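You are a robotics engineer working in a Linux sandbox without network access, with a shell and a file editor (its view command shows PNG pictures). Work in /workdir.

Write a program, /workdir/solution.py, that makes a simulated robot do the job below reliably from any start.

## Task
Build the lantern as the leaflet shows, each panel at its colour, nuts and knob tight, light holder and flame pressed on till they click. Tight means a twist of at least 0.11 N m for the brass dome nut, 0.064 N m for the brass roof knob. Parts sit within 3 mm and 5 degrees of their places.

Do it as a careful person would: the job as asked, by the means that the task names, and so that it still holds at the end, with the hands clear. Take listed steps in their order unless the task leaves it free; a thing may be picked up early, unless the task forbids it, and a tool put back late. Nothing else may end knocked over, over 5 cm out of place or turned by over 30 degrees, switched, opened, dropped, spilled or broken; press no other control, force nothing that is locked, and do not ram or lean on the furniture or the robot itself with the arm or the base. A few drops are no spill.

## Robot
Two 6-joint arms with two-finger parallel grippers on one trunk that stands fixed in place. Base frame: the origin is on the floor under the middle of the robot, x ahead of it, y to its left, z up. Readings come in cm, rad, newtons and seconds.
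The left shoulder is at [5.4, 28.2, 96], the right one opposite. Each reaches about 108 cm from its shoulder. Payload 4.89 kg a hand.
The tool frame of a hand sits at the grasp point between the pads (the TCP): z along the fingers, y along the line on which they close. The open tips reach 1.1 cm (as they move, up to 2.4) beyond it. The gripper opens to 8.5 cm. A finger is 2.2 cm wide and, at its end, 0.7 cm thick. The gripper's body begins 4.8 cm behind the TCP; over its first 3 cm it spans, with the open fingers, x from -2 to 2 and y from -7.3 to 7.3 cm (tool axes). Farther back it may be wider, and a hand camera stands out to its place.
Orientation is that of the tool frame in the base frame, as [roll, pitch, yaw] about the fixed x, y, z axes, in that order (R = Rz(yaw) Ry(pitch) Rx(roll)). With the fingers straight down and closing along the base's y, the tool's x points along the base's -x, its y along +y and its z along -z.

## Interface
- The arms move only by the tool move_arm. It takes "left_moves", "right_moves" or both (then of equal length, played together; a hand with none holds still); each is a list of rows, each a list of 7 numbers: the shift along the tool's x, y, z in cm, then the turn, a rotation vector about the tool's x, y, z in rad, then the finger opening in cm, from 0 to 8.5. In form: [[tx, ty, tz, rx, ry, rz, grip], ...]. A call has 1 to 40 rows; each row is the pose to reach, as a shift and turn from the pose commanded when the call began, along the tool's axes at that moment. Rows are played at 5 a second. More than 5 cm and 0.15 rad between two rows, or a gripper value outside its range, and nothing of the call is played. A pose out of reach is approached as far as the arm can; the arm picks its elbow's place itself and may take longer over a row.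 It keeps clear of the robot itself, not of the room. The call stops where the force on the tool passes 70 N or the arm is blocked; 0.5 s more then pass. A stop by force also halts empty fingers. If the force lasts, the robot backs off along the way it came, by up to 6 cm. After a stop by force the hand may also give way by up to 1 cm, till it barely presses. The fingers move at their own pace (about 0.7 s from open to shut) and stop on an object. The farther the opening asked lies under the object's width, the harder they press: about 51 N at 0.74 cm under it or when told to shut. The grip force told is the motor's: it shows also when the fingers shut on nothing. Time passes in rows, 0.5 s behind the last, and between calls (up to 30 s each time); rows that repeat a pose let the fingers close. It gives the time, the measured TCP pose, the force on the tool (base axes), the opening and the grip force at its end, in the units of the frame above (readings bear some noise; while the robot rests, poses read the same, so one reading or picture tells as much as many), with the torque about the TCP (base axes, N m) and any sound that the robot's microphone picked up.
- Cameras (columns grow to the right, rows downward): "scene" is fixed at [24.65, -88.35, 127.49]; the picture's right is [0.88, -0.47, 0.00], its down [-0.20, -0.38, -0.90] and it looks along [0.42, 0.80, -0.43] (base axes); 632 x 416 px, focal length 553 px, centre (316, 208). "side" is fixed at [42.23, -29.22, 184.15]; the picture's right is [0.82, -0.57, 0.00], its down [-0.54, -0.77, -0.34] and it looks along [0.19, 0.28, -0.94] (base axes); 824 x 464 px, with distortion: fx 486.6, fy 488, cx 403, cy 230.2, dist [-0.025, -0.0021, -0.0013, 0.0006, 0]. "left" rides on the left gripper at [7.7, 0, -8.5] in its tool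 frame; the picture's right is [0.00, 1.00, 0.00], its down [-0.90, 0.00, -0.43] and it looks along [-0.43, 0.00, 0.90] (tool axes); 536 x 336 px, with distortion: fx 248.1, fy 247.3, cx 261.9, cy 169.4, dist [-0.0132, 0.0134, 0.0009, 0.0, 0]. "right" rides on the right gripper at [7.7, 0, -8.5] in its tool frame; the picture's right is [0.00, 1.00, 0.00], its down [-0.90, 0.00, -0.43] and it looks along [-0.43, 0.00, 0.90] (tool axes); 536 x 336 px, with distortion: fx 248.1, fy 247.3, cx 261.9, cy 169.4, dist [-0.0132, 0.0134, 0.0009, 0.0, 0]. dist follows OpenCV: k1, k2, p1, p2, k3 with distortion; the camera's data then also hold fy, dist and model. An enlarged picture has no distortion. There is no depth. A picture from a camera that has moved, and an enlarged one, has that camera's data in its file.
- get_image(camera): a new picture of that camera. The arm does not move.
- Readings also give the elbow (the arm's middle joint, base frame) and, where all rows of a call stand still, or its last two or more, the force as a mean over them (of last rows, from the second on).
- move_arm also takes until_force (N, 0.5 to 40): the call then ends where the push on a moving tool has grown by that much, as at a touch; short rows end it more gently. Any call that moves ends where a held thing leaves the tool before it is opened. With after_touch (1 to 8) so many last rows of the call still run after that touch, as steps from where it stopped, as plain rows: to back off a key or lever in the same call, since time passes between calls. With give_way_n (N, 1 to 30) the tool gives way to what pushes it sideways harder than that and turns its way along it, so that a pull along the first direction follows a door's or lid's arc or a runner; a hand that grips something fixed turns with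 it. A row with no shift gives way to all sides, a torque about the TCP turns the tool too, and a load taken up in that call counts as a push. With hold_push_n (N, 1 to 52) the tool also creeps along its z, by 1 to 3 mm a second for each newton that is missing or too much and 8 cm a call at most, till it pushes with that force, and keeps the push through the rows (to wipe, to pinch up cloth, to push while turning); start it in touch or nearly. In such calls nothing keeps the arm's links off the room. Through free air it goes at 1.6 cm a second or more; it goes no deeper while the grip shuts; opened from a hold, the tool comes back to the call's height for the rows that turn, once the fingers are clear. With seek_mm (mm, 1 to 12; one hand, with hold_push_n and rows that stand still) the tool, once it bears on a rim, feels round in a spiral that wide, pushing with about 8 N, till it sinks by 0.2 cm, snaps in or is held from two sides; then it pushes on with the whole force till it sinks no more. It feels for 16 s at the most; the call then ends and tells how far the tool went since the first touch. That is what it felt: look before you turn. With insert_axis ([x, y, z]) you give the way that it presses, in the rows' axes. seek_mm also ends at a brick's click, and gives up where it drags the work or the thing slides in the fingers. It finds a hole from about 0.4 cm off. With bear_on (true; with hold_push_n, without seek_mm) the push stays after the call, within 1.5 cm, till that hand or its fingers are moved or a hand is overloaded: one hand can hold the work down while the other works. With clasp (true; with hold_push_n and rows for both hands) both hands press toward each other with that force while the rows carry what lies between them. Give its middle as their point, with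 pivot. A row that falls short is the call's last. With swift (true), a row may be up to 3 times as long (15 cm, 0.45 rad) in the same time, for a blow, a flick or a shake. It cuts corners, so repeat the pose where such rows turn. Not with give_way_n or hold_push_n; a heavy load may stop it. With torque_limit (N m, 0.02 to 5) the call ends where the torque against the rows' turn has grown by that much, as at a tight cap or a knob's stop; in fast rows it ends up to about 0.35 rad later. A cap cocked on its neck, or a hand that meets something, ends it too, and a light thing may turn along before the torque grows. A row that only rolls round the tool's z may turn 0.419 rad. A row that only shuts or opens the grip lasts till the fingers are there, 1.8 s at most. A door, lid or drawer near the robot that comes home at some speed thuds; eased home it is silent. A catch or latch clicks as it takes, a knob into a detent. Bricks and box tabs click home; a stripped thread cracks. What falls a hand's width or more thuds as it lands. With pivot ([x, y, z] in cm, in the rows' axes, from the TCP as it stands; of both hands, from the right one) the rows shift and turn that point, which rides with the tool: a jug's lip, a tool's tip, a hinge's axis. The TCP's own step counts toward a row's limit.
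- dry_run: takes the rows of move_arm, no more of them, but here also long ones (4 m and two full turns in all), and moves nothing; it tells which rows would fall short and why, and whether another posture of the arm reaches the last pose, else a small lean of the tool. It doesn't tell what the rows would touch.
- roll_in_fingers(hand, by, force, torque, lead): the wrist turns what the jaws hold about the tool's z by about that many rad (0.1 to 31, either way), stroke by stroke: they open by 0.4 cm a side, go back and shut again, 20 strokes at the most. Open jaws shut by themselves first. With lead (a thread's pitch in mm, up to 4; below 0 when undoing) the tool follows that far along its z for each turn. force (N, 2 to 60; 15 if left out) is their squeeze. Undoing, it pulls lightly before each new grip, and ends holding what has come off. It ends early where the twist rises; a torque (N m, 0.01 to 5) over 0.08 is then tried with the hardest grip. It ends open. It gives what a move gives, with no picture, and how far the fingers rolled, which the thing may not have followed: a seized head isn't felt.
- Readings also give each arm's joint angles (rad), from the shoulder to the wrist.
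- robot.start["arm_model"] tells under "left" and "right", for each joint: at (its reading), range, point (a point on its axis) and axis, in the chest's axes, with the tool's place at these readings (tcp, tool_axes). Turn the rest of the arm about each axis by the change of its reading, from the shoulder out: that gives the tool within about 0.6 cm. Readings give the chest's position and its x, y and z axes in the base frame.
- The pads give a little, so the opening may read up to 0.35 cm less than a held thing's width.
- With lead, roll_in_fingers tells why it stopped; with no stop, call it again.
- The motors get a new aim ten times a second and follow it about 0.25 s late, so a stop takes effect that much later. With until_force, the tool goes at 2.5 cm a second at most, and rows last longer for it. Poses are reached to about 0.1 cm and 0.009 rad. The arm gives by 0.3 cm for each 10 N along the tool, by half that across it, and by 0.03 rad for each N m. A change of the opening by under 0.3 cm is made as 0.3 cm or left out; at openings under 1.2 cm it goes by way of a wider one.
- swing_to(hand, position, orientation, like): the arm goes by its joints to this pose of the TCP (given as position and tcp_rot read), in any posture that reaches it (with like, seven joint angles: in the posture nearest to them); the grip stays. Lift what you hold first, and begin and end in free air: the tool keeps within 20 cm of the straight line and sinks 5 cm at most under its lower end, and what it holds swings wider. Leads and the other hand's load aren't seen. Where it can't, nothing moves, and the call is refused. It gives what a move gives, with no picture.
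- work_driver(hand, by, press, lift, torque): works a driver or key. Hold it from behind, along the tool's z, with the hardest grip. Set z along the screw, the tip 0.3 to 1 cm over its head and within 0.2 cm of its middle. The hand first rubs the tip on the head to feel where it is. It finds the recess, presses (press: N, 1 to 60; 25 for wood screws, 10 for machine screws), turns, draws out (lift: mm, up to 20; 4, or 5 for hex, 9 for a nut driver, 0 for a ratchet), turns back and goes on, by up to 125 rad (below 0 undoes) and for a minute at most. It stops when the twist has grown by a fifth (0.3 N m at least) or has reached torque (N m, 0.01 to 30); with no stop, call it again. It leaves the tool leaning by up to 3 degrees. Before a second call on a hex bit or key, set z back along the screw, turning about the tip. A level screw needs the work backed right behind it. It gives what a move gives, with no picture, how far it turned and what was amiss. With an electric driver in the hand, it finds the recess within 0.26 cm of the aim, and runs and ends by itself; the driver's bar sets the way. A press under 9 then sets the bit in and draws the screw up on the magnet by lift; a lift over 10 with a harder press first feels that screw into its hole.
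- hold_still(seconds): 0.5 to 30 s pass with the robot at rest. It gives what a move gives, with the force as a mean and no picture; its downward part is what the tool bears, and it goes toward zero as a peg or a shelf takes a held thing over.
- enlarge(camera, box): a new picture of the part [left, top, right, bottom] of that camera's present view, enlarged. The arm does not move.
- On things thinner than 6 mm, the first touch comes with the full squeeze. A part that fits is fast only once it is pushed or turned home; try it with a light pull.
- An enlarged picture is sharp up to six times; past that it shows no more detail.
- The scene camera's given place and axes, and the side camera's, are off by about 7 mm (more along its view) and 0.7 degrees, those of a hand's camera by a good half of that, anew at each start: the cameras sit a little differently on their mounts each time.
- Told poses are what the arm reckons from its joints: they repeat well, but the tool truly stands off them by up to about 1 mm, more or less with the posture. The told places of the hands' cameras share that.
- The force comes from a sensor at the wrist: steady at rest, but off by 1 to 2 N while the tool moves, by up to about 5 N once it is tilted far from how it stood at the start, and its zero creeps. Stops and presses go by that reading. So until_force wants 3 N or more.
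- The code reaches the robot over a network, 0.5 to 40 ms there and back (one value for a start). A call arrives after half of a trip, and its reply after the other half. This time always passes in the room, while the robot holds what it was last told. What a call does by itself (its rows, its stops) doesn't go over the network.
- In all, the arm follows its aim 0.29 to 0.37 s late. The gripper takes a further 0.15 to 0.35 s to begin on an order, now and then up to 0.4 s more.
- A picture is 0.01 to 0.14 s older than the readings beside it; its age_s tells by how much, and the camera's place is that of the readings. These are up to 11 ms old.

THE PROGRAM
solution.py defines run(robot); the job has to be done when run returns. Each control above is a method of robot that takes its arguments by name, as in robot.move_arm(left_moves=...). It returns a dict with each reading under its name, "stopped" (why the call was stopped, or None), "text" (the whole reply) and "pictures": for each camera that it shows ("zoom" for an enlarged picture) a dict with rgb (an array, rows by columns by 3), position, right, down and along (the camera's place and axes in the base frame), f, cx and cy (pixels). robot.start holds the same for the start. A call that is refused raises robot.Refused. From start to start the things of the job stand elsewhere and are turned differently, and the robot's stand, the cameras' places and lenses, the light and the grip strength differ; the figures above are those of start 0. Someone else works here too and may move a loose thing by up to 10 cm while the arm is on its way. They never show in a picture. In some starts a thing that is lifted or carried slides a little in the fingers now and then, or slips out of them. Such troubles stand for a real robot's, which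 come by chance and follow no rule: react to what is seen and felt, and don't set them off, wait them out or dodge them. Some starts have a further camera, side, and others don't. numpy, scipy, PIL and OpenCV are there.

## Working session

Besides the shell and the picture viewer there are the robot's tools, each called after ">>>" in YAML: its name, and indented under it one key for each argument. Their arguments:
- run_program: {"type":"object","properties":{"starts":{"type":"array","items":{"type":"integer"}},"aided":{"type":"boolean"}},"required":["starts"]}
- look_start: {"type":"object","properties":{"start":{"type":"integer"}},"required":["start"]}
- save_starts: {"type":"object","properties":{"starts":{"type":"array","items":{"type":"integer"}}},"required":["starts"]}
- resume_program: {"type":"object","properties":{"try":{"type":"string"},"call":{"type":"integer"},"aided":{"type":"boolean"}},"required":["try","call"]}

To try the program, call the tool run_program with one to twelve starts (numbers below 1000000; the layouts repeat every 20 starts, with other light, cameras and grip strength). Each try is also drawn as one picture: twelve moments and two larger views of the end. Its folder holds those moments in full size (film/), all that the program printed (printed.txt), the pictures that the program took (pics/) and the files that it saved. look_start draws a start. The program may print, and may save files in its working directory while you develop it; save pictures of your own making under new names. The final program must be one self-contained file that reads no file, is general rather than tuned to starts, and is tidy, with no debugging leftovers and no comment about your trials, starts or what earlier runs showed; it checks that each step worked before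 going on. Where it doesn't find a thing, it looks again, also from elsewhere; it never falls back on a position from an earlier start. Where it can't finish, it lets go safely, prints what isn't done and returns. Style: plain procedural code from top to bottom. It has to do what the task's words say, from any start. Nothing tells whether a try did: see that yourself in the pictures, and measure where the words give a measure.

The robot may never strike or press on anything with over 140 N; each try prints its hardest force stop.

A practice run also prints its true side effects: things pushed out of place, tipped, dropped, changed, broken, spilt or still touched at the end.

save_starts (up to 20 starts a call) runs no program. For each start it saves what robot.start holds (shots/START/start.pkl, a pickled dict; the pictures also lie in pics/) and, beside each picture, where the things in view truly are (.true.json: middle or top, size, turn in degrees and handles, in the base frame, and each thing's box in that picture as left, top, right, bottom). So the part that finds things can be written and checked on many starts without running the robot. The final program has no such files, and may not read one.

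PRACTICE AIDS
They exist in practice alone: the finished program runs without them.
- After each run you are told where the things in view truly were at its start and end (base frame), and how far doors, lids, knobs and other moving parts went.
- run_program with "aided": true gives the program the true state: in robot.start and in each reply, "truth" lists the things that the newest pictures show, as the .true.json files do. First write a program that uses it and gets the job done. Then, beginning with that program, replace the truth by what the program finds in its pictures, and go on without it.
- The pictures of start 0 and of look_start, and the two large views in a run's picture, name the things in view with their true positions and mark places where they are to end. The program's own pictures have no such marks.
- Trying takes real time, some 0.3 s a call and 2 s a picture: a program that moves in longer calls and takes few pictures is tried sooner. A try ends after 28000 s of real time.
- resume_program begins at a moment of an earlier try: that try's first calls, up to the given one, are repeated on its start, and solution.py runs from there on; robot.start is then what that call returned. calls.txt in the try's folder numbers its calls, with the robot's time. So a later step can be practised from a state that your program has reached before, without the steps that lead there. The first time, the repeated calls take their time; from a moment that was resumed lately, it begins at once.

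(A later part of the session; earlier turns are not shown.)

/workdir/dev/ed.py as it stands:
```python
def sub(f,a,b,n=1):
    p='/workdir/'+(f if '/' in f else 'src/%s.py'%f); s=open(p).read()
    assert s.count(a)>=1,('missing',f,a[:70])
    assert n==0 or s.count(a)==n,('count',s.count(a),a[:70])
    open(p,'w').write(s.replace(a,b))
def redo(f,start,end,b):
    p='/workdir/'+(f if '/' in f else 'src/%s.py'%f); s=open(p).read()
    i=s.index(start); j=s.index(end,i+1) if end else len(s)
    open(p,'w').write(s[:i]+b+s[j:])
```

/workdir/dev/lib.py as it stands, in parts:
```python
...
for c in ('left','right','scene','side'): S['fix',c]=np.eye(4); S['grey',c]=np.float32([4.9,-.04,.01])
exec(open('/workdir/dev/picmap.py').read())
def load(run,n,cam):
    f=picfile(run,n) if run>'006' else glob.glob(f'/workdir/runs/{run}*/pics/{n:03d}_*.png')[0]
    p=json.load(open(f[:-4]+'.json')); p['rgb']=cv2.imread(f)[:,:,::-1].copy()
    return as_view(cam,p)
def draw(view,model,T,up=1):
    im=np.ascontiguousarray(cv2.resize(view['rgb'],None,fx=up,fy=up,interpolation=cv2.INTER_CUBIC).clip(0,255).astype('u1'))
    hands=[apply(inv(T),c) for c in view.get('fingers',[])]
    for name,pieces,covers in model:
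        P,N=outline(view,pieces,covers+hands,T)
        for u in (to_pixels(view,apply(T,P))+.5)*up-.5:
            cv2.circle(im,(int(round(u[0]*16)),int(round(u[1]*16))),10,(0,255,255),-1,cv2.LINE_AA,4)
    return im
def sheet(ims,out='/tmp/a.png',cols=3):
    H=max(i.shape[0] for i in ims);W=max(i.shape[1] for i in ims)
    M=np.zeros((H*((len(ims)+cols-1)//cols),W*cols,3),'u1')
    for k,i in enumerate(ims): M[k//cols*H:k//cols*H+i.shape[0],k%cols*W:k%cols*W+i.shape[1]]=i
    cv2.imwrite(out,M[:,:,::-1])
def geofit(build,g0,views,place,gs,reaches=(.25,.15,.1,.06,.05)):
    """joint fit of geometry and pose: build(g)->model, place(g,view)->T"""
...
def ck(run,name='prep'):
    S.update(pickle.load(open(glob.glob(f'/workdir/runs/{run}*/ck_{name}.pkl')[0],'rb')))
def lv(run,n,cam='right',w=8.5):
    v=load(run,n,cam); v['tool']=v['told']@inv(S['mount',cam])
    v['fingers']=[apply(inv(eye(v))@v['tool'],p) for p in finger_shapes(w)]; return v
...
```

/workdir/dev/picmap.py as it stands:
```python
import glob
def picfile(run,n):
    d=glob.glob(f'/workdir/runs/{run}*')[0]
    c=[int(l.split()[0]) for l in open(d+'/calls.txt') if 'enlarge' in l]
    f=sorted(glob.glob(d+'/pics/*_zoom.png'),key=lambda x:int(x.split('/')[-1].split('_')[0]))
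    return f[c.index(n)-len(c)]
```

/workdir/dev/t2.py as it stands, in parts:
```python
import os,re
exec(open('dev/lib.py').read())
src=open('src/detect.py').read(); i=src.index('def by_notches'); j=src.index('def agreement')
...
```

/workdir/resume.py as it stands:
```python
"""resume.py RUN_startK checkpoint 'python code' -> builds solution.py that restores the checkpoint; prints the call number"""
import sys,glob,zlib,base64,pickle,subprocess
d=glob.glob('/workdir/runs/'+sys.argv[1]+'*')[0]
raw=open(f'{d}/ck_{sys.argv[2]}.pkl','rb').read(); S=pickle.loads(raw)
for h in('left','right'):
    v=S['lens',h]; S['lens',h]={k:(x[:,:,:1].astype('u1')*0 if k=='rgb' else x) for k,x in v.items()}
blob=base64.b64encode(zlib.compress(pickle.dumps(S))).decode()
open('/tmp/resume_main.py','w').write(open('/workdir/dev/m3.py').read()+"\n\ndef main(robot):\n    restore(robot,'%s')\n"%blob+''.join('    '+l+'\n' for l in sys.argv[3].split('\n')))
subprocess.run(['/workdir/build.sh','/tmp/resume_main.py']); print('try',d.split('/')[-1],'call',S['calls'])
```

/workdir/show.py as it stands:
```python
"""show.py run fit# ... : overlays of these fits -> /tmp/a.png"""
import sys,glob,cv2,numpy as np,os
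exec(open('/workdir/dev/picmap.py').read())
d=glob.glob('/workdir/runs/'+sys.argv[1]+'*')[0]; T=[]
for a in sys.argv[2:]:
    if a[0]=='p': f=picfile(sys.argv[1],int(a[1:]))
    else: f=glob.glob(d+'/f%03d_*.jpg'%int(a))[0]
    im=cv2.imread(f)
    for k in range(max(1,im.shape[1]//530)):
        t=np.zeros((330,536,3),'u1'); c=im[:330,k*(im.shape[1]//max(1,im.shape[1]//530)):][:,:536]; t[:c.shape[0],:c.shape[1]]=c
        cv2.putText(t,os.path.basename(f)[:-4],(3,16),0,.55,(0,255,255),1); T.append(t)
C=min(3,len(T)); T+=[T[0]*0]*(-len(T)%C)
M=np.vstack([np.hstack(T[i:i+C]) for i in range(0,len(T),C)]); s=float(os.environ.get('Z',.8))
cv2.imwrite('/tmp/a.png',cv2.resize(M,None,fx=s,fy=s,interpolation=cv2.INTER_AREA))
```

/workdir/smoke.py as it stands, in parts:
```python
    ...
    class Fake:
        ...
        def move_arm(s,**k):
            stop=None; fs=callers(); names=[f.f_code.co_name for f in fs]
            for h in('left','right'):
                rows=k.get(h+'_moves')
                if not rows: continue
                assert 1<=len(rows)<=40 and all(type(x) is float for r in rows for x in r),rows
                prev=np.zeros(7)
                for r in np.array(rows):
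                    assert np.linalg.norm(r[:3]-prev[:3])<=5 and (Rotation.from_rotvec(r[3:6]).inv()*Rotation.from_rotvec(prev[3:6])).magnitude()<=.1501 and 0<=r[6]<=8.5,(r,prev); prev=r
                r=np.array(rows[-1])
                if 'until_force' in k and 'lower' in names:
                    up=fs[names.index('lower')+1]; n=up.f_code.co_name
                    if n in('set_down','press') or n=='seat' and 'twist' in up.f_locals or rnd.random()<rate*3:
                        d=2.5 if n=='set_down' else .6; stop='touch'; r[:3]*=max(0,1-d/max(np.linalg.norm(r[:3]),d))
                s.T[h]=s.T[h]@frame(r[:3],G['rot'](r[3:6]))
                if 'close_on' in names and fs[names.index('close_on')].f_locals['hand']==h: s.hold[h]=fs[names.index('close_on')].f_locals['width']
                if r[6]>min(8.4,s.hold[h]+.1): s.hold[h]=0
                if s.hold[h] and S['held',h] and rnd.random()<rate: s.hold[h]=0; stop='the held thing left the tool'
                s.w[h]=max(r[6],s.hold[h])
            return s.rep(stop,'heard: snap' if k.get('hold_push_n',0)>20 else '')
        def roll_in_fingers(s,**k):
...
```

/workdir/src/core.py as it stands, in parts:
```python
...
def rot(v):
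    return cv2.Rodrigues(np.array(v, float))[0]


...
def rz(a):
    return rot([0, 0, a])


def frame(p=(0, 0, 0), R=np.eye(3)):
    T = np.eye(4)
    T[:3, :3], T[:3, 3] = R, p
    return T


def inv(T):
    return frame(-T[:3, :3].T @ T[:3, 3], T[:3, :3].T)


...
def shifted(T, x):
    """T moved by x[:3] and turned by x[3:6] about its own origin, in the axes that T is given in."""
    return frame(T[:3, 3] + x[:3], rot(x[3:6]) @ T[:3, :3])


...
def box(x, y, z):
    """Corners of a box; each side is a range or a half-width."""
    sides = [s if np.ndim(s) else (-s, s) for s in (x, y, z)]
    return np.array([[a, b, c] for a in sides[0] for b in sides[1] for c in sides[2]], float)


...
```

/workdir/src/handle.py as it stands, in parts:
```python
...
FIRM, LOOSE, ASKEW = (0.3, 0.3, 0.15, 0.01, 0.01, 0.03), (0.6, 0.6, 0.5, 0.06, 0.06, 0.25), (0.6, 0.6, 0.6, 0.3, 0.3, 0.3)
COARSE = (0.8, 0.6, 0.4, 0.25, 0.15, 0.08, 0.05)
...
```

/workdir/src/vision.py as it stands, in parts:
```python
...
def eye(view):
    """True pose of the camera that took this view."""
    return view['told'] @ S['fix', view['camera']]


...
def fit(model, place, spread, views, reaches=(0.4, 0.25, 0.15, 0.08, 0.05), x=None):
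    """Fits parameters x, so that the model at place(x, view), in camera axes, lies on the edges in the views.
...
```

```bash
cd /workdir && Z=0.8 python3 show.py 018_start1 392 403 450 p906; grep -E "^ *(86[0-5]|91[4-9]|92[0-3]) " runs/018_start1/res.txt | cut -c1-170
```

```text
 860 l n22 move [ 1.24 -0.35 -4.02] err mm [-3.36  0.9   9.43] rot mrad [2. 7. 0.] F [ 1.2  0.1 -0.1] w 8.53 0N {'until_force': 3.0}
 861 l n2  move [0.   0.   0.08] err mm [-0.41  0.07 -0.03] rot mrad [1. 5. 0.] F [ 1.3  0.2 -1.1] w 8.53 0N 
 862 l n6  move [ 0.77 -0.22  0.  ] err mm [-0.2   0.05 -0.23] rot mrad [2. 7. 0.] F [ 0.3  0.4 -1.1] w 8.53 0N 
 863 l n34 move [ 1.76 -0.5  -1.25] err mm [-0.39 -0.47  1.06] rot mrad [-2. -5.  0.] F [-0.6 -0.8  4.3] w 8.60 2N {'hold_push_n': np.float64(4.9)}
 864 l n3  move [0. 0. 0.] err mm [ 0.41 -0.27  1.16] rot mrad [ 1. -2.  0.] F [ 1.3 -1.2  3.7] w 8.60 21N 
 865 l n7  move [0. 0. 3.] err mm [-0.39 -0.17 -1.44] rot mrad [1. 3. 0.] F [ 1.4  0.  -1.8] w 8.60 20N {'until_force': 25.0}
 914 r n2  move [ 0.09  0.05 -1.56] err mm [-0.62 -0.42 -1.14] rot mrad [-14.  -4.   2.] F [ 1.5 -0.8  1.5] w 2.44 0N 
 915 r n19 move [-0.05  1.67 -5.24] err mm [-0.64 -0.57 -1.23] rot mrad [-14.  -4.   2.] F [ 1.6 -0.7  1.3] w 2.44 0N {'until_force': 4.0}
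 916 r n3  move [0. 0. 0.] err mm [-0.24 -0.07 -1.13] rot mrad [-6. -5.  1.] F [0.1 1.4 1.4] w 0.28 38N 
 917 l n3  move [0. 0. 0.] err mm [-0.57 -0.9  -0.75] rot mrad [-2.  9.  6.] F [ 6.9  3.3 -5. ] w 8.60 0N 
 918 l n4  move [-0.14  9.1   4.13] err mm [ -4.38 -35.34 -21.19] rot mrad [10. 23. -1.] F [  4.6   6.4 -15.9] w 8.64 2N 
 919 r n4  move [0.   0.   6.77] err mm [-7.64 26.53 -8.63] rot mrad [69.  2. 22.] F [  6.   11.8 -36.4] w 0.28 38N 
 920 r n2  move [0.   0.   0.64] err mm [ 0.2  -0.6  -0.52] rot mrad [-3.  3.  2.] F [  5.2  10.7 -36.6] w 0.28 37N 
 921 l n3  move [0. 0. 0.] err mm [-1.1 -7.9 21.5] rot mrad [ -7.  -5. -13.] F [ 2.1 -4.1 26.2] w 8.64 1N 
 922 l n2  move [0.   0.   0.85] err mm [ 0.3   0.6  -4.98] rot mrad [ -2.  -2. -11.] F [ 1.8 -2.4 18.2] w 8.64 1N Traceback (most recent call last):
  File "/workdir/show.py", line 7, in <module>
    else: f=glob.glob(d+'/f%03d_*.jpg'%int(a))[0]
            ~~~~~~~~~~~~~~~~~~~~~~~~~~~~~~~~~~^^^
IndexError: list index out of range
```

View /tmp/a.png

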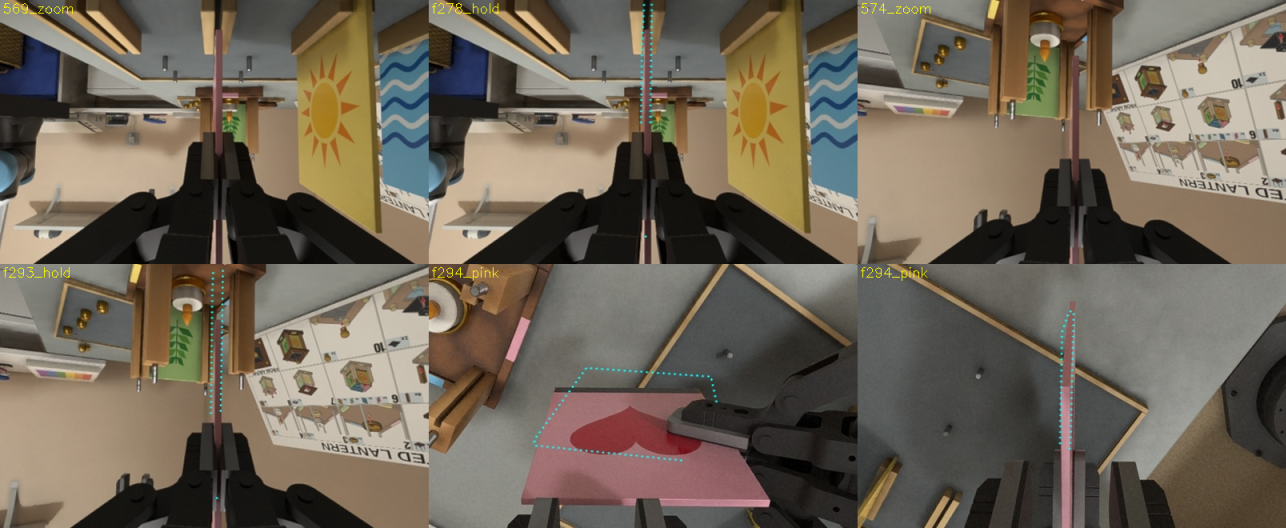

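```bash
cd /workdir && ls runs/018_start1/f40[0-5]* runs/018_start1/f45[0-2]* runs/018_start1/f39[0-4]* 2>&1 | xargs -n1 basename | tr '\n' ' '; ls runs/018_start1/f[0-9]* | wc -l; Z=0.8 python3 show.py 018_start1 p853 p866 p906 p909 p911 p913 2>&1 | tail -1;  grep -E "^(85[0-7]|90[6-9]|91[0-3]) .*enlarge" runs/018_start1/calls.txt | cut -d' ' -f1 | tr '\n' ' '
```

```text
f390_pink.jpg f391_pink.jpg f392_pink.jpg f393_pink.jpg f394_pink.jpg f400_pink.jpg f401_pink.jpg f402_pink.jpg f403_pink.jpg f450_pink.jpg f451_pink.jpg f452_pink.jpg 971
ValueError: 853 is not in list
851 853 857 906 911 913 
```

```bash
cd /workdir && python3 - <<'E'
exec(open('dev/ed.py').read())
sub('dev/picmap.py',"def picfile(run,n):\n    d=glob.glob(f'/workdir/runs/{run}*')[0]","def picfile(run,n):\n    d=(glob.glob(f'/workdir/runs/{run}') or glob.glob(f'/workdir/runs/{run}*'))[0]")
sub('./show.py',"d=glob.glob('/workdir/runs/'+sys.argv[1]+'*')[0]","d=(glob.glob('/workdir/runs/'+sys.argv[1]) or glob.glob('/workdir/runs/'+sys.argv[1]+'*'))[0]")
sub('./resume.py',"d=glob.glob('/workdir/runs/'+sys.argv[1]+'*')[0]","d='/workdir/runs/'+sys.argv[1]")
sub('dev/lib.py',"glob.glob(f'/workdir/runs/{run}*/ck_{name}.pkl')[0]","f'/workdir/runs/{run}/ck_{name}.pkl'")
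E
Z=0.8 python3 show.py 018_start1 401 p857 p906 450
```

```text
(no output)
```

View /tmp/a.png

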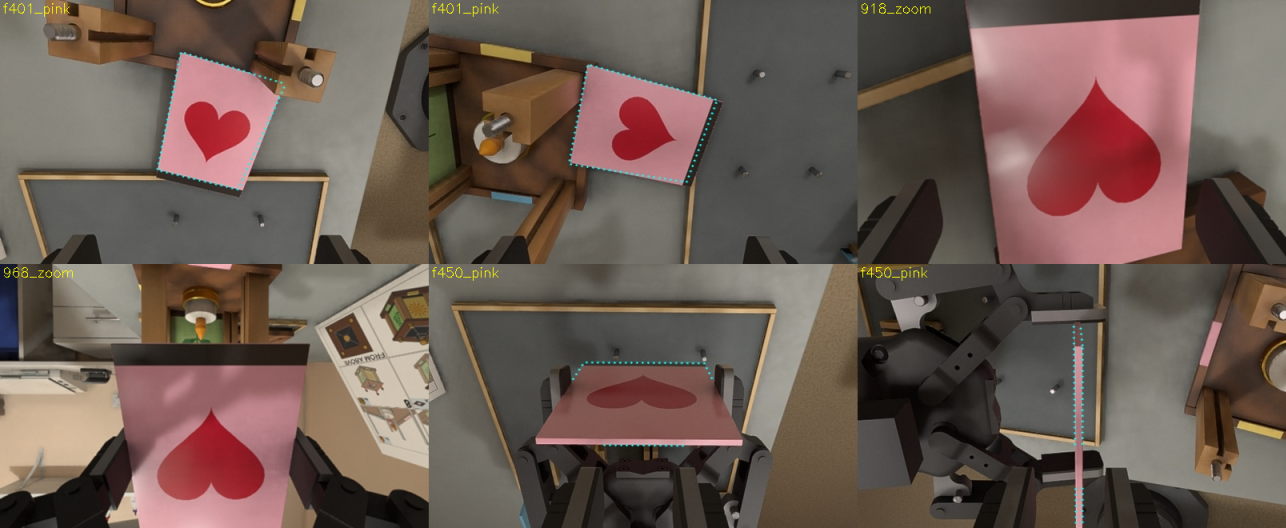

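```bash
cd /workdir && python3 lg.py 018_start10 322 460 'examined|grip|!!|meas.*(post|rod) n2.*(89|75\.[789]|76)|hold|put_|CHECK|move|is_there' | cut -c1-170 | head -64
```

```text
 325 533.8 move r {u3.0} [60.44 28.7 84.62] F [0.3 0.1 0.5] w 3.63 | 
 327 537.6 move r {u25.0} [60.43 28.71 87.64] F [0.1 -0.2 -0.7] w 2.18 | 
 328 537.6 hold #137 r post fits 6 sh 0.82 d [-0.01 -0.02 -0.01] rot [0. 0.01 -0.01]
 331 546.2 seems_unmoved
 332 546.2 -> seems_unmoved 1.0
 334 547.3 hold #144 r post fits 6 sh 0.83 d [0.01 -0. 0.01] rot [0. 0. -0.]
 337 549.5 hold #150 r post fits 6 sh 0.82 d [0. -0. 0.] rot [0. 0. 0.]
 339 553.0 move r {u4.0} [74.53 -8.24 100.28] F [0.1 -0.3 0.5] w 2.18 | 
 346 562.2 move r {u3.0} [74.53 -8.32 99.05] F [0.6 0.3 0.] w 2.18 | 
 347 568.1 move r {u8.0} [74.58 -8.4 87.5] F [0.5 -0.2 0.] w 2.18 | 
 349 572.7 move r {u5.0} [74.52 -8.36 85.81] F [0.3 -0.3 1.4] w 2.18 | s15 TOUCH
 350 574.3 is_there post
 356 584.2 meas #151 post n2 sh 0.14 [74.6 -8.5 75.86] yaw 167.4 tilt 0.1 TRUE [74.4, -8.4] z75.8 y89.0 t0
 356 584.2 -> is_there 0.0
 356 584.2 !! put_post the post does not sit at its place
 365 595.9 put_post
 365 595.9 is_there post
 370 603.3 meas #153 post n2 sh 0.43 [74.36 -8.28 75.84] yaw 179.4 tilt 0.1 TRUE [74.4, -8.4] z75.8 y89.0 t0
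 370 603.3 -> is_there 1.0
 370 603.3 CHECKPOINT post1
 370 603.3 put_post
 370 603.3 is_there post
 370 603.3 -> is_there 0.0
 375 611.0 meas #154 rod n2 sh 0.81 [64.76 1.94 89.67] yaw -1.6 tilt 0.0 
 382 623.5 examined post q 1.79 [69.65 21.94 74.73] yaw 1.0 tilt 0.0
 382 623.5 grip right [69.65 21.94 84.89] z [0. 0. -1.] x [-1. -0.02 0.] w 2.2 3.6
 387 637.3 move r {u3.0} [69.7 21.93 84.87] F [0.3 0.1 0.6] w 3.63 | 
 389 641.1 move r {u25.0} [69.7 21.92 87.87] F [0.3 0. -0.8] w 2.18 | 
 390 641.1 hold #166 r post fits 6 sh 0.64 d [-0.01 0. 0.] rot [-0. -0. 0.]
 392 646.0 seems_unmoved
 393 646.0 -> seems_unmoved 1.0
 395 647.1 hold #182 r post fits 15 sh 0.43 d [-0.02 -0. -0.01] rot [-0. 0. -0.]
 398 649.4 hold #197 r post fits 15 sh 0.39 d [-0.01 -0. -0.] rot [-0. 0. -0.]
 400 653.1 move r {u4.0} [64.77 1.99 100.31] F [0.6 -0.4 0.3] w 2.18 | 
 402 657.3 move r {u3.0} [64.78 1.97 99.11] F [0.4 -0.2 0.3] w 2.18 | 
 403 663.1 move r {u8.0} [64.77 1.94 87.56] F [0.3 -0.3 0.2] w 2.18 | 
 405 667.5 move r {u5.0} [64.78 1.93 86.05] F [-1. -0.2 1.5] w 2.18 | s14 TOUCH
 406 669.1 is_there post
 412 678.8 meas #198 post n2 sh 0.52 [64.81 1.93 75.88] yaw -1.3 tilt 0.2 TRUE [64.8, 1.9] z75.8 y-92.0 t0
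 412 678.8 -> is_there 1.0
 412 678.8 CHECKPOINT post2
 412 678.8 put_post
 412 678.8 is_there post
 412 678.8 -> is_there 0.0
 417 686.7 meas #199 rod n2 sh 0.50 [64.52 -8.03 89.76] yaw -1.6 tilt 0.0 
 426 702.3 meas #200 post n2 sh 0.81 [60.74 21.81 74.59] yaw 2.3 tilt 0.3 TRUE [60.7, 21.7] z74.6 y2.0 t0 ag 0.89
 426 702.3 meas #202 post n2 sh 0.86 [60.74 21.8 74.6] yaw 92.3 tilt 0.2 TRUE [60.7, 21.7] z74.6 y2.0 t0 ag 0.89
 426 702.3 examined post q 1.80 [60.74 21.78 74.6] yaw 92.4 tilt 0.0
 426 702.3 grip right [60.74 21.78 84.76] z [0. 0. -1.] x [-1. -0.04 0.] w 2.2 3.6
 431 711.7 move r {u3.0} [60.7 21.73 84.69] F [0.3 -0.2 0.5] w 3.67 | 
 433 715.5 move r {u25.0} [60.69 21.75 87.7] F [0. 0. -1.2] w 2.18 | 
 434 715.5 hold #211 r post fits 6 sh 0.67 d [-0.03 -0.01 -0.02] rot [0. 0. -0.]
 436 721.2 seems_unmoved
 437 721.2 -> seems_unmoved 1.0
 439 722.3 hold #218 r post fits 6 sh 0.53 d [-0.01 0. -0.] rot [-0. -0. 0.]
 442 724.5 hold #233 r post fits 15 sh 0.50 d [-0. -0. -0.] rot [-0. -0. -0.]
 444 728.1 move r {u4.0} [64.46 -8.06 100.32] F [0.1 -0.1 0.3] w 2.18 | 
 448 734.4 move r {u3.0} [64.38 -8.03 99.11] F [0.2 -0.6 0.5] w 2.18 | 
 449 740.2 move r {u8.0} [64.44 -8.05 87.48] F [0.7 -0.7 -0.1] w 2.18 | 
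 451 744.8 move r {u5.0} [64.44 -8.04 85.87] F [0.2 -0.3 1.2] w 2.18 | s15 TOUCH
 452 746.4 is_there post
 458 756.3 meas #234 post n2 sh 0.64 [64.51 -8.03 75.85] yaw 88.5 tilt 0.1 TRUE [64.5, -8.1] z75.8 y-2.0 t0
 458 756.3 -> is_there 1.0
 458 756.3 CHECKPOINT post3
```

```bash
cd /workdir && python3 lg.py 018_start10 628 725 '!!|meas.*(post|yellow) n[23]|hold|put_|CHECK|move|is_there' | cut -c1-170 | head -44
```

```text
 630 1036.4 meas #274 post n2 sh 0.62 [64.49 -8.04 75.83] yaw 88.3 tilt 0.1 TRUE [64.5, -8.1] z75.8 y-2.0 t0
 630 1036.4 meas #275 post n2 sh 0.57 [64.81 1.94 75.85] yaw -5.4 tilt 0.1 TRUE [64.8, 1.8] z75.8 y-96.0 t0
 637 1049.6 meas #276 yellow n2 sh 0.79 [72.37 38.89 74.77] yaw -178.5 tilt 0.8 TRUE [72.5, 39.0] z74.6 y-88.0 t1 ag 0.81
 637 1049.6 meas #277 yellow n2 sh 0.79 [72.37 38.89 74.77] yaw -178.5 tilt 0.8 TRUE [72.5, 39.0] z74.6 y-88.0 t1 ag 0.81
 637 1049.6 meas #278 yellow n2 sh 0.29 [78.02 33.8 73.89] yaw 133.2 tilt 84.6 TRUE [72.5, 39.0] z74.6 y-88.0 t1 ag 0.32
 637 1049.6 meas #279 yellow n2 sh 0.43 [73.68 45.48 79.38] yaw 3.9 tilt 99.4 TRUE [72.5, 39.0] z74.6 y-88.0 t1 ag 0.40
 645 1067.4 move l {u3.0} [72.33 42.84 81.45] F [-0.8 -0.7 2.5] w 1.68 | 
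 647 1071.0 move l {u25.0} [72.33 42.91 84.46] F [-1.2 -0.6 1.3] w 0.27 | 
 648 1071.0 hold #282 l yellow fits 1 sh 0.88 d [-0. -0.01 0.] rot [-0. -0. -0.01]
 653 1081.1 hold #283 l yellow fits 1 sh 0.95 d [-0. -0. 0.] rot [-0. -0. -0.]
 658 1089.6 meas #284 yellow n2 sh 0.82 [65.53 11.37 86.21] yaw 29.6 tilt 1.7 TRUE [65.3, 11.4] z86.0 y-60.0 t1
 658 1089.6 meas #285 yellow n2 sh 0.83 [65.54 11.37 86.19] yaw 29.6 tilt 1.7 TRUE [65.3, 11.4] z86.0 y-60.0 t1
 658 1089.6 meas #286 yellow n2 sh 0.83 [65.55 11.37 86.18] yaw 29.6 tilt 1.7 TRUE [65.3, 11.4] z86.0 y-60.0 t1
 660 1095.2 move r {u4.0} [65.35 11.45 96.44] F [-0.4 -0.2 0.1] w 2.42 | 
 665 1103.8 hold #292 r yellow fits 6 sh 0.75 d [0. -0.01 -0.] rot [-0. 0. -0.01]
 668 1110.9 seems_unmoved
 669 1110.9 -> seems_unmoved 1.0
 671 1112.0 hold #299 r yellow fits 6 sh 0.84 d [0. 0. 0.] rot [-0. -0. 0.]
 674 1114.1 hold #305 r yellow fits 6 sh 0.84 d [0. -0. 0.] rot [-0. -0. -0.]
 676 1117.6 move r {u4.0} [64.69 -3.03 98.45] F [0.1 -0.1 0.3] w 0.27 | 
 681 1124.6 move r {u3.0} [64.58 -2.97 97.28] F [0.2 -0.3 0.3] w 0.27 | 
 682 1128.9 move r {u8.0} [64.66 -2.9 90.44] F [-0.5 -0.5 2.6] w 0.27 | s18 TOUCH
 684 1131.2 move r {u5.0} [64.63 -2.95 90.45] F [-0.6 -0.3 1.5] w 0.27 | s4 TOUCH
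 686 1133.6 move r {u5.0} [64.64 -2.93 90.46] F [-0.2 -0.5 1.3] w 0.27 | s4 TOUCH
 688 1136.0 move r {u5.0} [64.61 -2.99 90.45] F [-0.4 -0.1 1.8] w 0.27 | s4 TOUCH
 690 1138.4 move r {u5.0} [64.63 -2.95 90.47] F [-0.2 -0.2 1.2] w 0.27 | s5 TOUCH
 690 1138.4 !! seat the yellow does not go down to its place
 690 1138.4 !! put_panel the yellow does not go down to its place
 693 1142.8 put_panel yellow
 700 1150.5 meas #306 post n2 sh 0.61 [64.49 -8.08 75.9] yaw 88.8 tilt 0.2 TRUE [64.5, -8.1] z75.8 y-1.0 t0
 700 1150.5 meas #307 post n2 sh 0.47 [64.77 2. 75.89] yaw -0.2 tilt 0.2 TRUE [64.8, 1.9] z75.8 y-90.0 t0
 701 1150.5 hold #313 r yellow fits 6 sh 0.82 d [0. -0.01 0.] rot [0. 0. -0.]
 703 1156.4 seems_unmoved
 704 1156.4 -> seems_unmoved 1.0
 706 1157.5 hold #320 r yellow fits 6 sh 0.84 d [0. 0.01 0.] rot [-0. -0. 0.]
 709 1159.6 hold #326 r yellow fits 6 sh 0.79 d [0. 0. 0.] rot [-0. 0. -0.]
 711 1163.1 move r {u4.0} [64.65 -2.94 98.54] F [0.2 -0.6 0.5] w 0.27 | 
 713 1167.1 move r {u3.0} [64.68 -2.96 97.32] F [0.2 -0.2 0.4] w 0.27 | 
 714 1171.3 move r {u8.0} [64.7 -2.92 90.47] F [-0.1 -0.1 2.5] w 0.27 | s18 TOUCH
 716 1173.6 move r {u5.0} [64.69 -2.93 90.48] F [-0.3 -0.2 1.1] w 0.27 | s4 TOUCH
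 718 1176.0 move r {u5.0} [64.7 -2.92 90.47] F [0. -0.2 1.3] w 0.27 | s4 TOUCH
 720 1178.3 move r {u5.0} [64.67 -3.01 90.47] F [-0.2 -0.2 1.2] w 0.27 | s4 TOUCH
 722 1180.7 move r {u5.0} [64.7 -2.94 90.47] F [-0.1 -0.2 1.4] w 0.27 | s4 TOUCH
 722 1180.7 !! seat the yellow does not go down to its place
```

```bash
cd /workdir && for s in 4 17; do grep -m1 -B7 "hardest at" runs/018_start$s/log.txt | sed 's/  */ /g' | cut -c1-200; echo; done; for s in 4 12; do python3 lg.py 018_start$s 60 92 'move|-> press|!!|hover' | cut -c1-120; echo; done; grep -E "^ *(117[0-3]|118[89]|1190) " runs/018_start1/res.txt | cut -c1-150; python3 lg.py 018_start1 1160 1173 | cut -c1-150
```

```text
 658 1138.8 -> is_there 1.0
 658 1138.8 press
 661 1149.0 move r {'until_force': 5.0} [ 71.42 -16.83 83.02] F [-0.3 0.2 -0.7] w 0.68 | stopped in row 23 TOUCH
 662 1151.7 move r {'hold_push_n': 12} [ 71.51 -16.81 82.84] F [-2.2 1.3 13.4] w 0.82 | 
 663 1154.4 move r {'hold_push_n': 22} [ 71.52 -16.82 82.68] F [-3.4 -0.8 21.3] w 0.92 | 
 664 1157.0 move r {'hold_push_n': 32} [ 71.53 -16.82 82.62] F [-4.5 0.1 32.8] w 0.95 | 
 665 1159.7 move r {'hold_push_n': 42} [ 71.6 -16.81 82.27] F [-3. -0.1 40.7] w 1.19 | 
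 666 1161.0 move r {'hold_push_n': 52} [ 71.55 -16.83 81.17] F [-0.9 0.8 1.4] w 1.29 | heard: pop stops so far: 1, the hardest at 90 N stopped in row 4 (right hand): the force on the tool passed its l

 138 228.4 meas #52 knob n2 sh 0.05 [ 64.94 -58.61 73.38] yaw 0.7 tilt 9.9 ag 0.30
 138 228.4 examined flame q 1.68 [ 66.22 -58.72 75.19] yaw -80.8 tilt 88.5
 138 228.4 take flame
 138 228.4 grip right [ 64.9 -59.43 77.3 ] z [ 0.26 0.14 -0.96] x [-0.84 -0.45 -0.29] w 1.28 2.6799999999999997
 142 233.6 meas #53 flame n1 sh 0.84 [ 66.24 -58.68 75.24] yaw -151.8 tilt 88.5 
 142 233.6 meas #54 flame n4 sh 0.73 [ 66.19 -58.71 75.28] yaw -151.3 tilt 88.6 
 143 235.6 move r {'until_force': 3.0} [ 64.92 -59.48 77.62] F [-0.6 1. 0.4] w 2.68 | stopped in row 6 TOUCH
 144 237.1 move r {} [ 64.88 -59.53 78.05] F [-1. -0.2 5.7] w 0.0 | stops so far: 1, the hardest at 70 N stopped in row 1 (right hand): the force on the tool passed its limit at 70 N (the readings are

 66 119.8 move r {u4.0} [71.69 -16.54 79.33] F [0.1 -0.4 -0.9] w 4.49 | 
 66 119.8 -> hover [71.68 -16.54 79.41] yaw 177.0 tilt 179.0
 68 123.4 move r {u10.0} [71.69 -16.51 78.64] F [-0.2 -0.1 0.4] w 4.49 | 
 69 124.7 move r {u4.0} [71.72 -16.51 78.53] F [-0.3 -0.5 -0.9] w 4.49 | s4 TOUCH
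 77 138.9 move r {u5.0} [71.93 -16.64 79.06] F [-0.4 -0.1 1.5] w 1.29 | s21 TOUCH
 78 141.6 move r {'hold_push_n': 12} [71.96 -16.63 78.94] F [-2.3 -1.6 12.6] w 1.22 | 
 79 144.2 move r {'hold_push_n': 22} [71.94 -16.63 78.93] F [-3.5 -1. 22.4] w 1.22 | 
 80 146.9 move r {'hold_push_n': 32} [71.94 -16.62 78.92] F [-6.8 -1.8 33.2] w 1.22 | 
 81 149.6 move r {'hold_push_n': 42} [71.92 -16.62 78.91] F [-7.4 0. 41.] w 1.22 | 
 82 152.2 move r {'hold_push_n': 52} [71.89 -16.61 78.89] F [-7.7 -1. 52.7] w 1.22 | 
 87 157.5 -> press 0.36
 87 157.5 !! put_holder the holder does not click home

 61 113.2 seems_unmoved
 62 113.2 -> seems_unmoved 1.0
 69 120.9 move r {u4.0} [76.51 -16.41 79.33] F [-0.3 -0.8 -0.2] w 4.48 | 
 69 120.9 -> hover [76.57 -16.47 79.39] yaw 176.0 tilt 179.2
 72 125.4 move r {u10.0} [76.58 -16.46 78.63] F [-0.4 -0.2 -0.8] w 4.48 | 
 73 126.5 move r {u4.0} [76.58 -16.46 78.6] F [-0.4 -0.5 0.5] w 4.48 | s3 TOUCH
 82 140.6 move r {u5.0} [76.85 -16.35 79.35] F [-0.5 0. 0.8] w 1.28 | s19 TOUCH
 83 143.2 move r {'hold_push_n': 12} [76.82 -16.35 79.34] F [-3.7 -1. 12.3] w 1.24 | 
 84 145.8 move r {'hold_push_n': 22} [76.82 -16.35 79.34] F [-4.5 -0.8 21.6] w 1.24 | 
 85 148.5 move r {'hold_push_n': 32} [76.81 -16.36 79.33] F [-4.2 -0.2 31.3] w 1.24 | 
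 86 151.1 move r {'hold_push_n': 42} [76.81 -16.36 79.33] F [-7.3 -1.2 41.3] w 1.24 | 
 87 153.7 move r {'hold_push_n': 52} [76.8 -16.35 79.33] F [-7.1 -2.5 52.7] w 1.24 | 
 92 158.8 -> press 0.8
 92 158.8 !! put_holder the holder does not click home

1170 l n13 move [0. 0. 0.] err mm [ 0.02 -0.14 -0.3 ] rot mrad [-2. -0.  2.] F [ 0.9 -0.1 -1.7] w 8.64 1N 
1172 l n13 move [-30.02  32.27  14.64] err mm [ 0.  -0.3 -0.5] rot mrad [-2. -2.  4.] F [ 1.4 -0.3 -1.3] w 8.64 1N 
1173 r n16 move [ 29.42  47.13 -14.64] err mm [-1.88 -0.14 11.1 ] rot mrad [12. -9.  2.] F [ 1.2 -1.   2.1] w 8.53 0N 
1190 r n23 move [ -5.36 -86.82   4.87] err mm [  0.84  -0.13 -10.3 ] rot mrad [10. -9. -3.] F [ 1.3 -1.   2. ] w 8.53 0N 
1160 2356.2 move l {} [88.53 10.78 93.31] F [0.5 0.1 -0.9] w 8.64 | stops so far: 1, the hardest at 75 N
1161 2356.2 examined pink q 0.00 [88.5 4.81 77.76] yaw 180.0 tilt 90.0
1162 2361.4 move l {} [66.17 4.92 110.02] F [1.5 -0.3 -1.6] w 8.64 | stops so far: 1, the hardest at 75 N
1163 2361.4 detect pink z74.3 0.72(84,23)t90 0.69(81,-10)t90 0.66(83,19)t90 0.66(81,-1)t90 0.64(82,3)t90
1163 2361.4 detect pink z75.8 0.63(80,-11)t90 0.45(83,-13)t72 0.40(87,-11)t90
1163 2361.4 detect pink z78.2 0.60(79,-11)t90 0.43(83,-11)t72 0.38(87,-11)t90
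1164 2393.7 move l {} [83.77 22.51 93.36] F [0.4 -0.7 -1.] w 8.64 | stops so far: 1, the hardest at 75 N
1166 2397.0 move l {} [83.79 22.52 93.31] F [0.9 -0.1 -0.7] w 8.64 | stops so far: 1, the hardest at 75 N
1167 2397.0 examined pink q 0.00 [82.58 16.71 77.76] yaw 168.0 tilt 90.0
1168 2403.3 move l {} [81.95 5.69 93.34] F [0.8 0.3 -0.8] w 8.64 | stops so far: 1, the hardest at 75 N
1170 2406.7 move l {} [82.02 5.72 93.33] F [0.9 -0.1 -1.7] w 8.64 | stops so far: 1, the hardest at 75 N
1171 2406.7 examined pink q 0.00 [80.78 -0.09 77.76] yaw 168.0 tilt 90.0
1172 2412.9 move l {} [52. 37.97 107.95] F [1.4 -0.3 -1.3] w 8.64 | stops so far: 1, the hardest at 75 N
1173 2416.8 move r {} [81.23 -0.88 94.47] F [1.2 -1. 2.1] w 8.53 | stops so far: 1, the hardest at 75 N
1173 2416.8 !! locate the right hand did not get where it was sent
1173 2416.8 !! put_panel the right hand did not get where it was sent
1173 2416.8 back_off
```

```bash
cd /workdir && for d in runs/018_start{1,4,7,8,9,10,12,14,17,18} runs/015_start{0,1,2,3,6,11,13,19}; do echo -n "${d#runs/}: "; awk '/-> hover/&&!g{f=1;g=1} /CHECKPOINT holder/{f=0} f&&/move r|-> press/' $d/log.txt | sed 's/  */ /g;s/\[ /[/g' | head -9 | sed -E "s/.*move r \{'(u|h)[a-z_]*': ([0-9]+)[.0]*\} \[([-0-9.]+) ([-0-9.]+) ([-0-9.]+) ?\] F.*\|(.*snap)?.*/\1\2:\5\6/;s/.*-> press/P/;s/ heard: snap/*/" | tr '\n' ' '; echo; done; grep -A12 "^def put_holder" old/src015/steps.py | head -14
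```

```text
018_start1: u10:78.6 u4:78.44 u5:79.03 h12:78.89 h22:78.76* P 0.23 
018_start4: u10:78.64 u4:78.53 u5:79.06 h12:78.94 h22:78.93 h32:78.92 h42:78.91 h52:78.89 P 0.36 
018_start7: u10:78.43 u4:78.4 u5:78.81 h12:78.78 h22:78.69* P 0.2 
018_start8: u10:78.88 u4:78.87 u5:79.45 h12:79.05 h22:78.74* P 0.15 
018_start9: u10:78.49 u4:78.27 u5:78.81 h12:78.79 h22:78.69* P 0.22 
018_start10: u10:78.73 u4:78.47 u5:79.06 h12:78.88 h22:78.87 h32:78.79* P 0.21 
018_start12: u10:78.63 u4:78.6 u5:79.35 h12:79.34 h22:79.34 h32:79.33 h42:79.33 h52:79.33 P 0.8 
018_start14: u10:78.74 u4:78.73 u5:78.83 h12:78.81 h22:78.81 h32:78.79 h42:78.71* P 0.16 
018_start17: u10:78.65 u4:78.41 u5:78.76 h12:78.74 h22:78.63* P 0.18 
018_start18: u10:78.63 u4:78.58 u5:78.83 h12:78.81 h22:78.73* P 0.16 
015_start0: u3:78.48 u4:78.43 u5:79.55 h12:79.52 h22:79.43* P 0.04 
015_start1: u3:78.61 u4:78.39 u5:79.64 h12:79.61 h22:79.24*  69 124.8 move r {} [86.3 -17.22 79.55] F [-1.6 -0.3 3.8] w 3.49 | stopped in row 2 (right hand): the held thing left the tool; the commanded pose is now the measured one u5:79.54 P 0.08 
015_start2: u3:78.81 u4:78.68 u5:79.62 h12:79.59 h22:79.58 h32:79.49*  70 117.4 move r {} [76.21 -16.08 79.53] F [-1.1 -0.6 3.8] w 3.24 | stopped in row 2 (right hand): the held thing left the tool; the commanded pose is now the measured one u5:79.52 P -0.01 
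015_start3: u3:78.71 u4:78.63 u5:79.6 h12:79.57 h22:79.44* P -0.03 
015_start6: u3:78.82 u4:78.82 u5:80.01 h12:79.94 h22:80. h32:79.99 h42:79.98 h52:79.42*  75 131.9 move r {} [81.14 -12.3 79.54] F [-1. 0.9 5.7] w 3.29 | stopped in row 2 (right hand): the held thing left the tool; the commanded pose is now the measured one 
015_start11: u3:78.6 u4:78.43 u5:79.66 h12:79.63 h22:79.65 h32:79.51*  71 121.2 move r {} [71.95 -8.66 79.52] F [0.6 0. 0.6] w 3.49 | stopped in row 2 (right hand): the held thing left the tool; the commanded pose is now the measured one u5:79.51 P -0.01 
015_start13: u3:78.76 u4:78.49 u5:79.64 h12:79.6 h22:79.47* P -0.08 
015_start19: u3:78.51 u4:78.47 u5:79.6 h12:79.57 h22:79.55 h32:79.47*  77 129.6 move r {} [86.27 -13.07 79.54] F [0.8 1. 3.2] w 3.2 | stopped in row 2 (right hand): the held thing left the tool; the commanded pose is now the measured one u5:79.5 P 0.0 
def put_holder():
    if not is_there('holder', on_base(BASE_FLOOR + 0.1)):
        find_lantern()
        fetch('holder')
        S['clicked'] = False
        enter(hover(all_round(on_base(2.8), 24)), 0.75)
        lower('right', 0.8, 4.0, 0.15)
        let_go('right')
    click_home('holder', on_base(BASE_FLOOR), 1.38, 3.5)


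def draw_near():
    """Slides the lantern, by the holder, as far as it takes for the right hand to reach over all four rods."""
```

```bash
cd /workdir && cat > /tmp/t.py <<'E'
import os; os.environ['PARTS']='core motion vision parts detect handle steps'
exec(open('/workdir/dev/lib.py').read())
ck('018_start1','green')
v1,v2=lv('018_start1',851,'left'),lv('018_start1',853,'left')
v3=lv('018_start1',857,'left')
print(v1['told'][:3,3],v2['told'][:3,3])
T0=frame((82.3,0.9,74.9),rz(np.radians(-105))@rot([0,np.radians(83),0]))
def build(g): return [('pink',[box(0.15,g[7],(g[6],g[8]))],[]),('hole',[box(0.15,g[7],(0,g[6]))],[])]
x,sh=fit(build([0]*6+[1.2,4.3,11.9]),lambda x,v:inv(eye(v))@shifted(T0,x),ASKEW,[v1,v2,v3],(1.2,)+COARSE); print(x,sh)
T0=shifted(T0,x)
g=geofit(build,[0]*6+[1.2,4.3,11.9],[v1,v2,v3],lambda g,v:inv(eye(v))@shifted(T0,g[:6]),np.array([.5]*3+[.1]*3+[.3,.01,.01])); print(g)
T=shifted(T0,g[:6]); print(T[:3,3],np.degrees(np.arccos(T[2,2])))
sheet([draw(v,build(g),inv(eye(v))@T) for v in (v1,v2,v3)])
E
python3 /tmp/t.py
```

```text
[ 80.74 -12.88 101.96] [ 73.    -5.12 101.85]
[ 0.009  0.15   0.72   0.003  0.024 -0.011] 0.5169088840484619
inl 0.82 med 0.078 mm
[ 0.2    0.229 -0.415  0.001 -0.011  0.003  1.544  4.427 12.157]
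[82.51   1.279 75.205] 83.0433294113369
```

View /tmp/a.png

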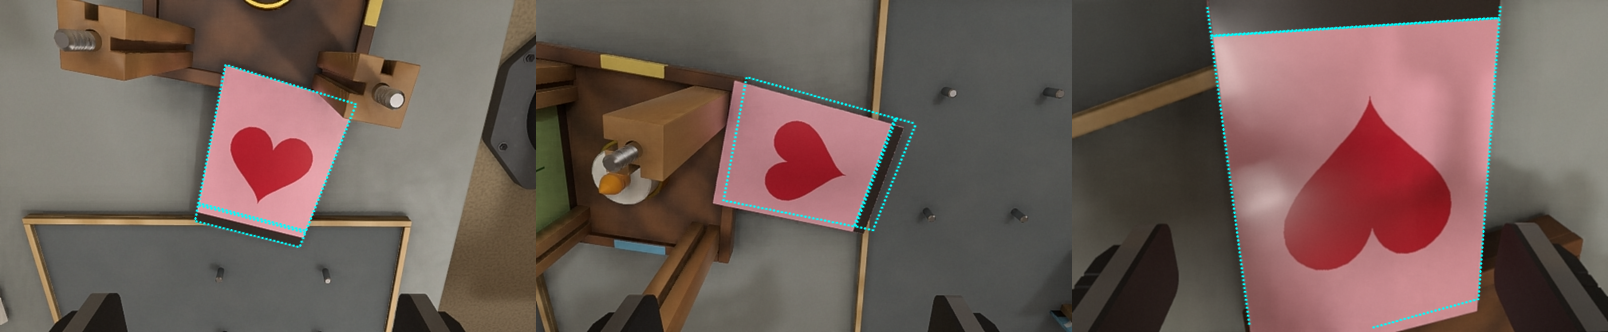

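```bash
cd /workdir && sed -i "s/v1,v2=lv('018_start1',851,'left'),lv('018_start1',853,'left')/v1,v2=lv('018_start1',851),lv('018_start1',853)/" /tmp/t.py && grep -E "^ *85[0-3] " runs/018_start1/res.txt | cut -c1-30; python3 /tmp/t.py; sed -i 's/\[v1,v2,v3\]/[v1,v2]/g' /tmp/t.py;  python3 /tmp/t.py; python3 - <<'E'
import pickle,numpy as np,glob
from scipy.spatial.transform import Rotation as R
for d in sorted(glob.glob('/workdir/runs/018*')):
    S=pickle.load(open(d+'/ck_prep.pkl','rb'))
    print(d[-7:],*[(S['fix',h][:3,3].round(2).tolist(),(R.from_matrix(S['fix',h][:3,:3]).as_rotvec()*1000).round().tolist()) for h in('right','left')],S['base'][2,3].round(2))
E
```

```text
 850 r n9  move [ 0.    0.   -
 852 r n13 move [0. 0. 0.] err
[ 80.74 -12.88 101.96] [ 73.    -5.12 101.85]
[-0.007  0.108  0.475 -0.011 -0.035 -0.002] 0.6549658179283142
inl 0.7 med 0.112 mm
[-0.051 -0.183  0.018 -0.001 -0.    -0.     1.011  4.299 11.899]
[82.243  0.825 75.393] 82.8794772612401
[ 80.74 -12.88 101.96] [ 73.    -5.12 101.85]
[-0.096 -0.212  0.763  0.031 -0.043 -0.006] 0.544317901134491
inl 0.71 med 0.075 mm
[-0.028 -0.102 -0.447 -0.034  0.032  0.     0.73   4.327 11.844]
[82.176  0.586 75.217] 82.99994588345635
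_start1 ([0.36, -0.12, 0.43], [0.0, 2.0, -2.0]) ([-0.02, 0.28, -0.04], [-6.0, 6.0, 1.0]) 74.03
start10 ([0.22, 0.16, -0.05], [4.0, 1.0, -0.0]) ([-0.05, -0.23, 0.08], [0.0, 4.0, -6.0]) 74.09
start12 ([-0.1, -0.38, 0.28], [-3.0, -1.0, -3.0]) ([0.12, -0.2, 0.07], [-6.0, 2.0, 5.0]) 74.04
start14 ([0.2, 0.12, -0.34], [-0.0, 1.0, -1.0]) ([-0.53, -0.18, -0.3], [-3.0, -0.0, 2.0]) 74.05
start17 ([0.03, -0.18, -0.09], [-1.0, -0.0, -0.0]) ([0.15, -0.19, -0.45], [3.0, 8.0, -1.0]) 73.96
start18 ([0.18, 0.16, 0.6], [-5.0, 3.0, -1.0]) ([0.28, 0.22, -1.31], [7.0, 0.0, 3.0]) 74.08
_start4 ([-0.25, -0.0, -0.11], [4.0, -1.0, 4.0]) ([0.32, 0.55, -0.51], [-1.0, -3.0, -11.0]) 74.03
_start7 ([0.05, -0.21, -0.06], [2.0, -6.0, -4.0]) ([-0.39, 0.12, 0.19], [-5.0, -6.0, -2.0]) 74.0
_start8 ([0.12, -0.05, -0.23], [2.0, 2.0, 0.0]) ([0.28, 0.11, 0.24], [-5.0, 3.0, 1.0]) 74.09
_start9 ([-0.07, -0.06, -0.07], [4.0, -2.0, 2.0]) ([0.04, -0.11, -0.57], [4.0, 1.0, 1.0]) 73.97
```

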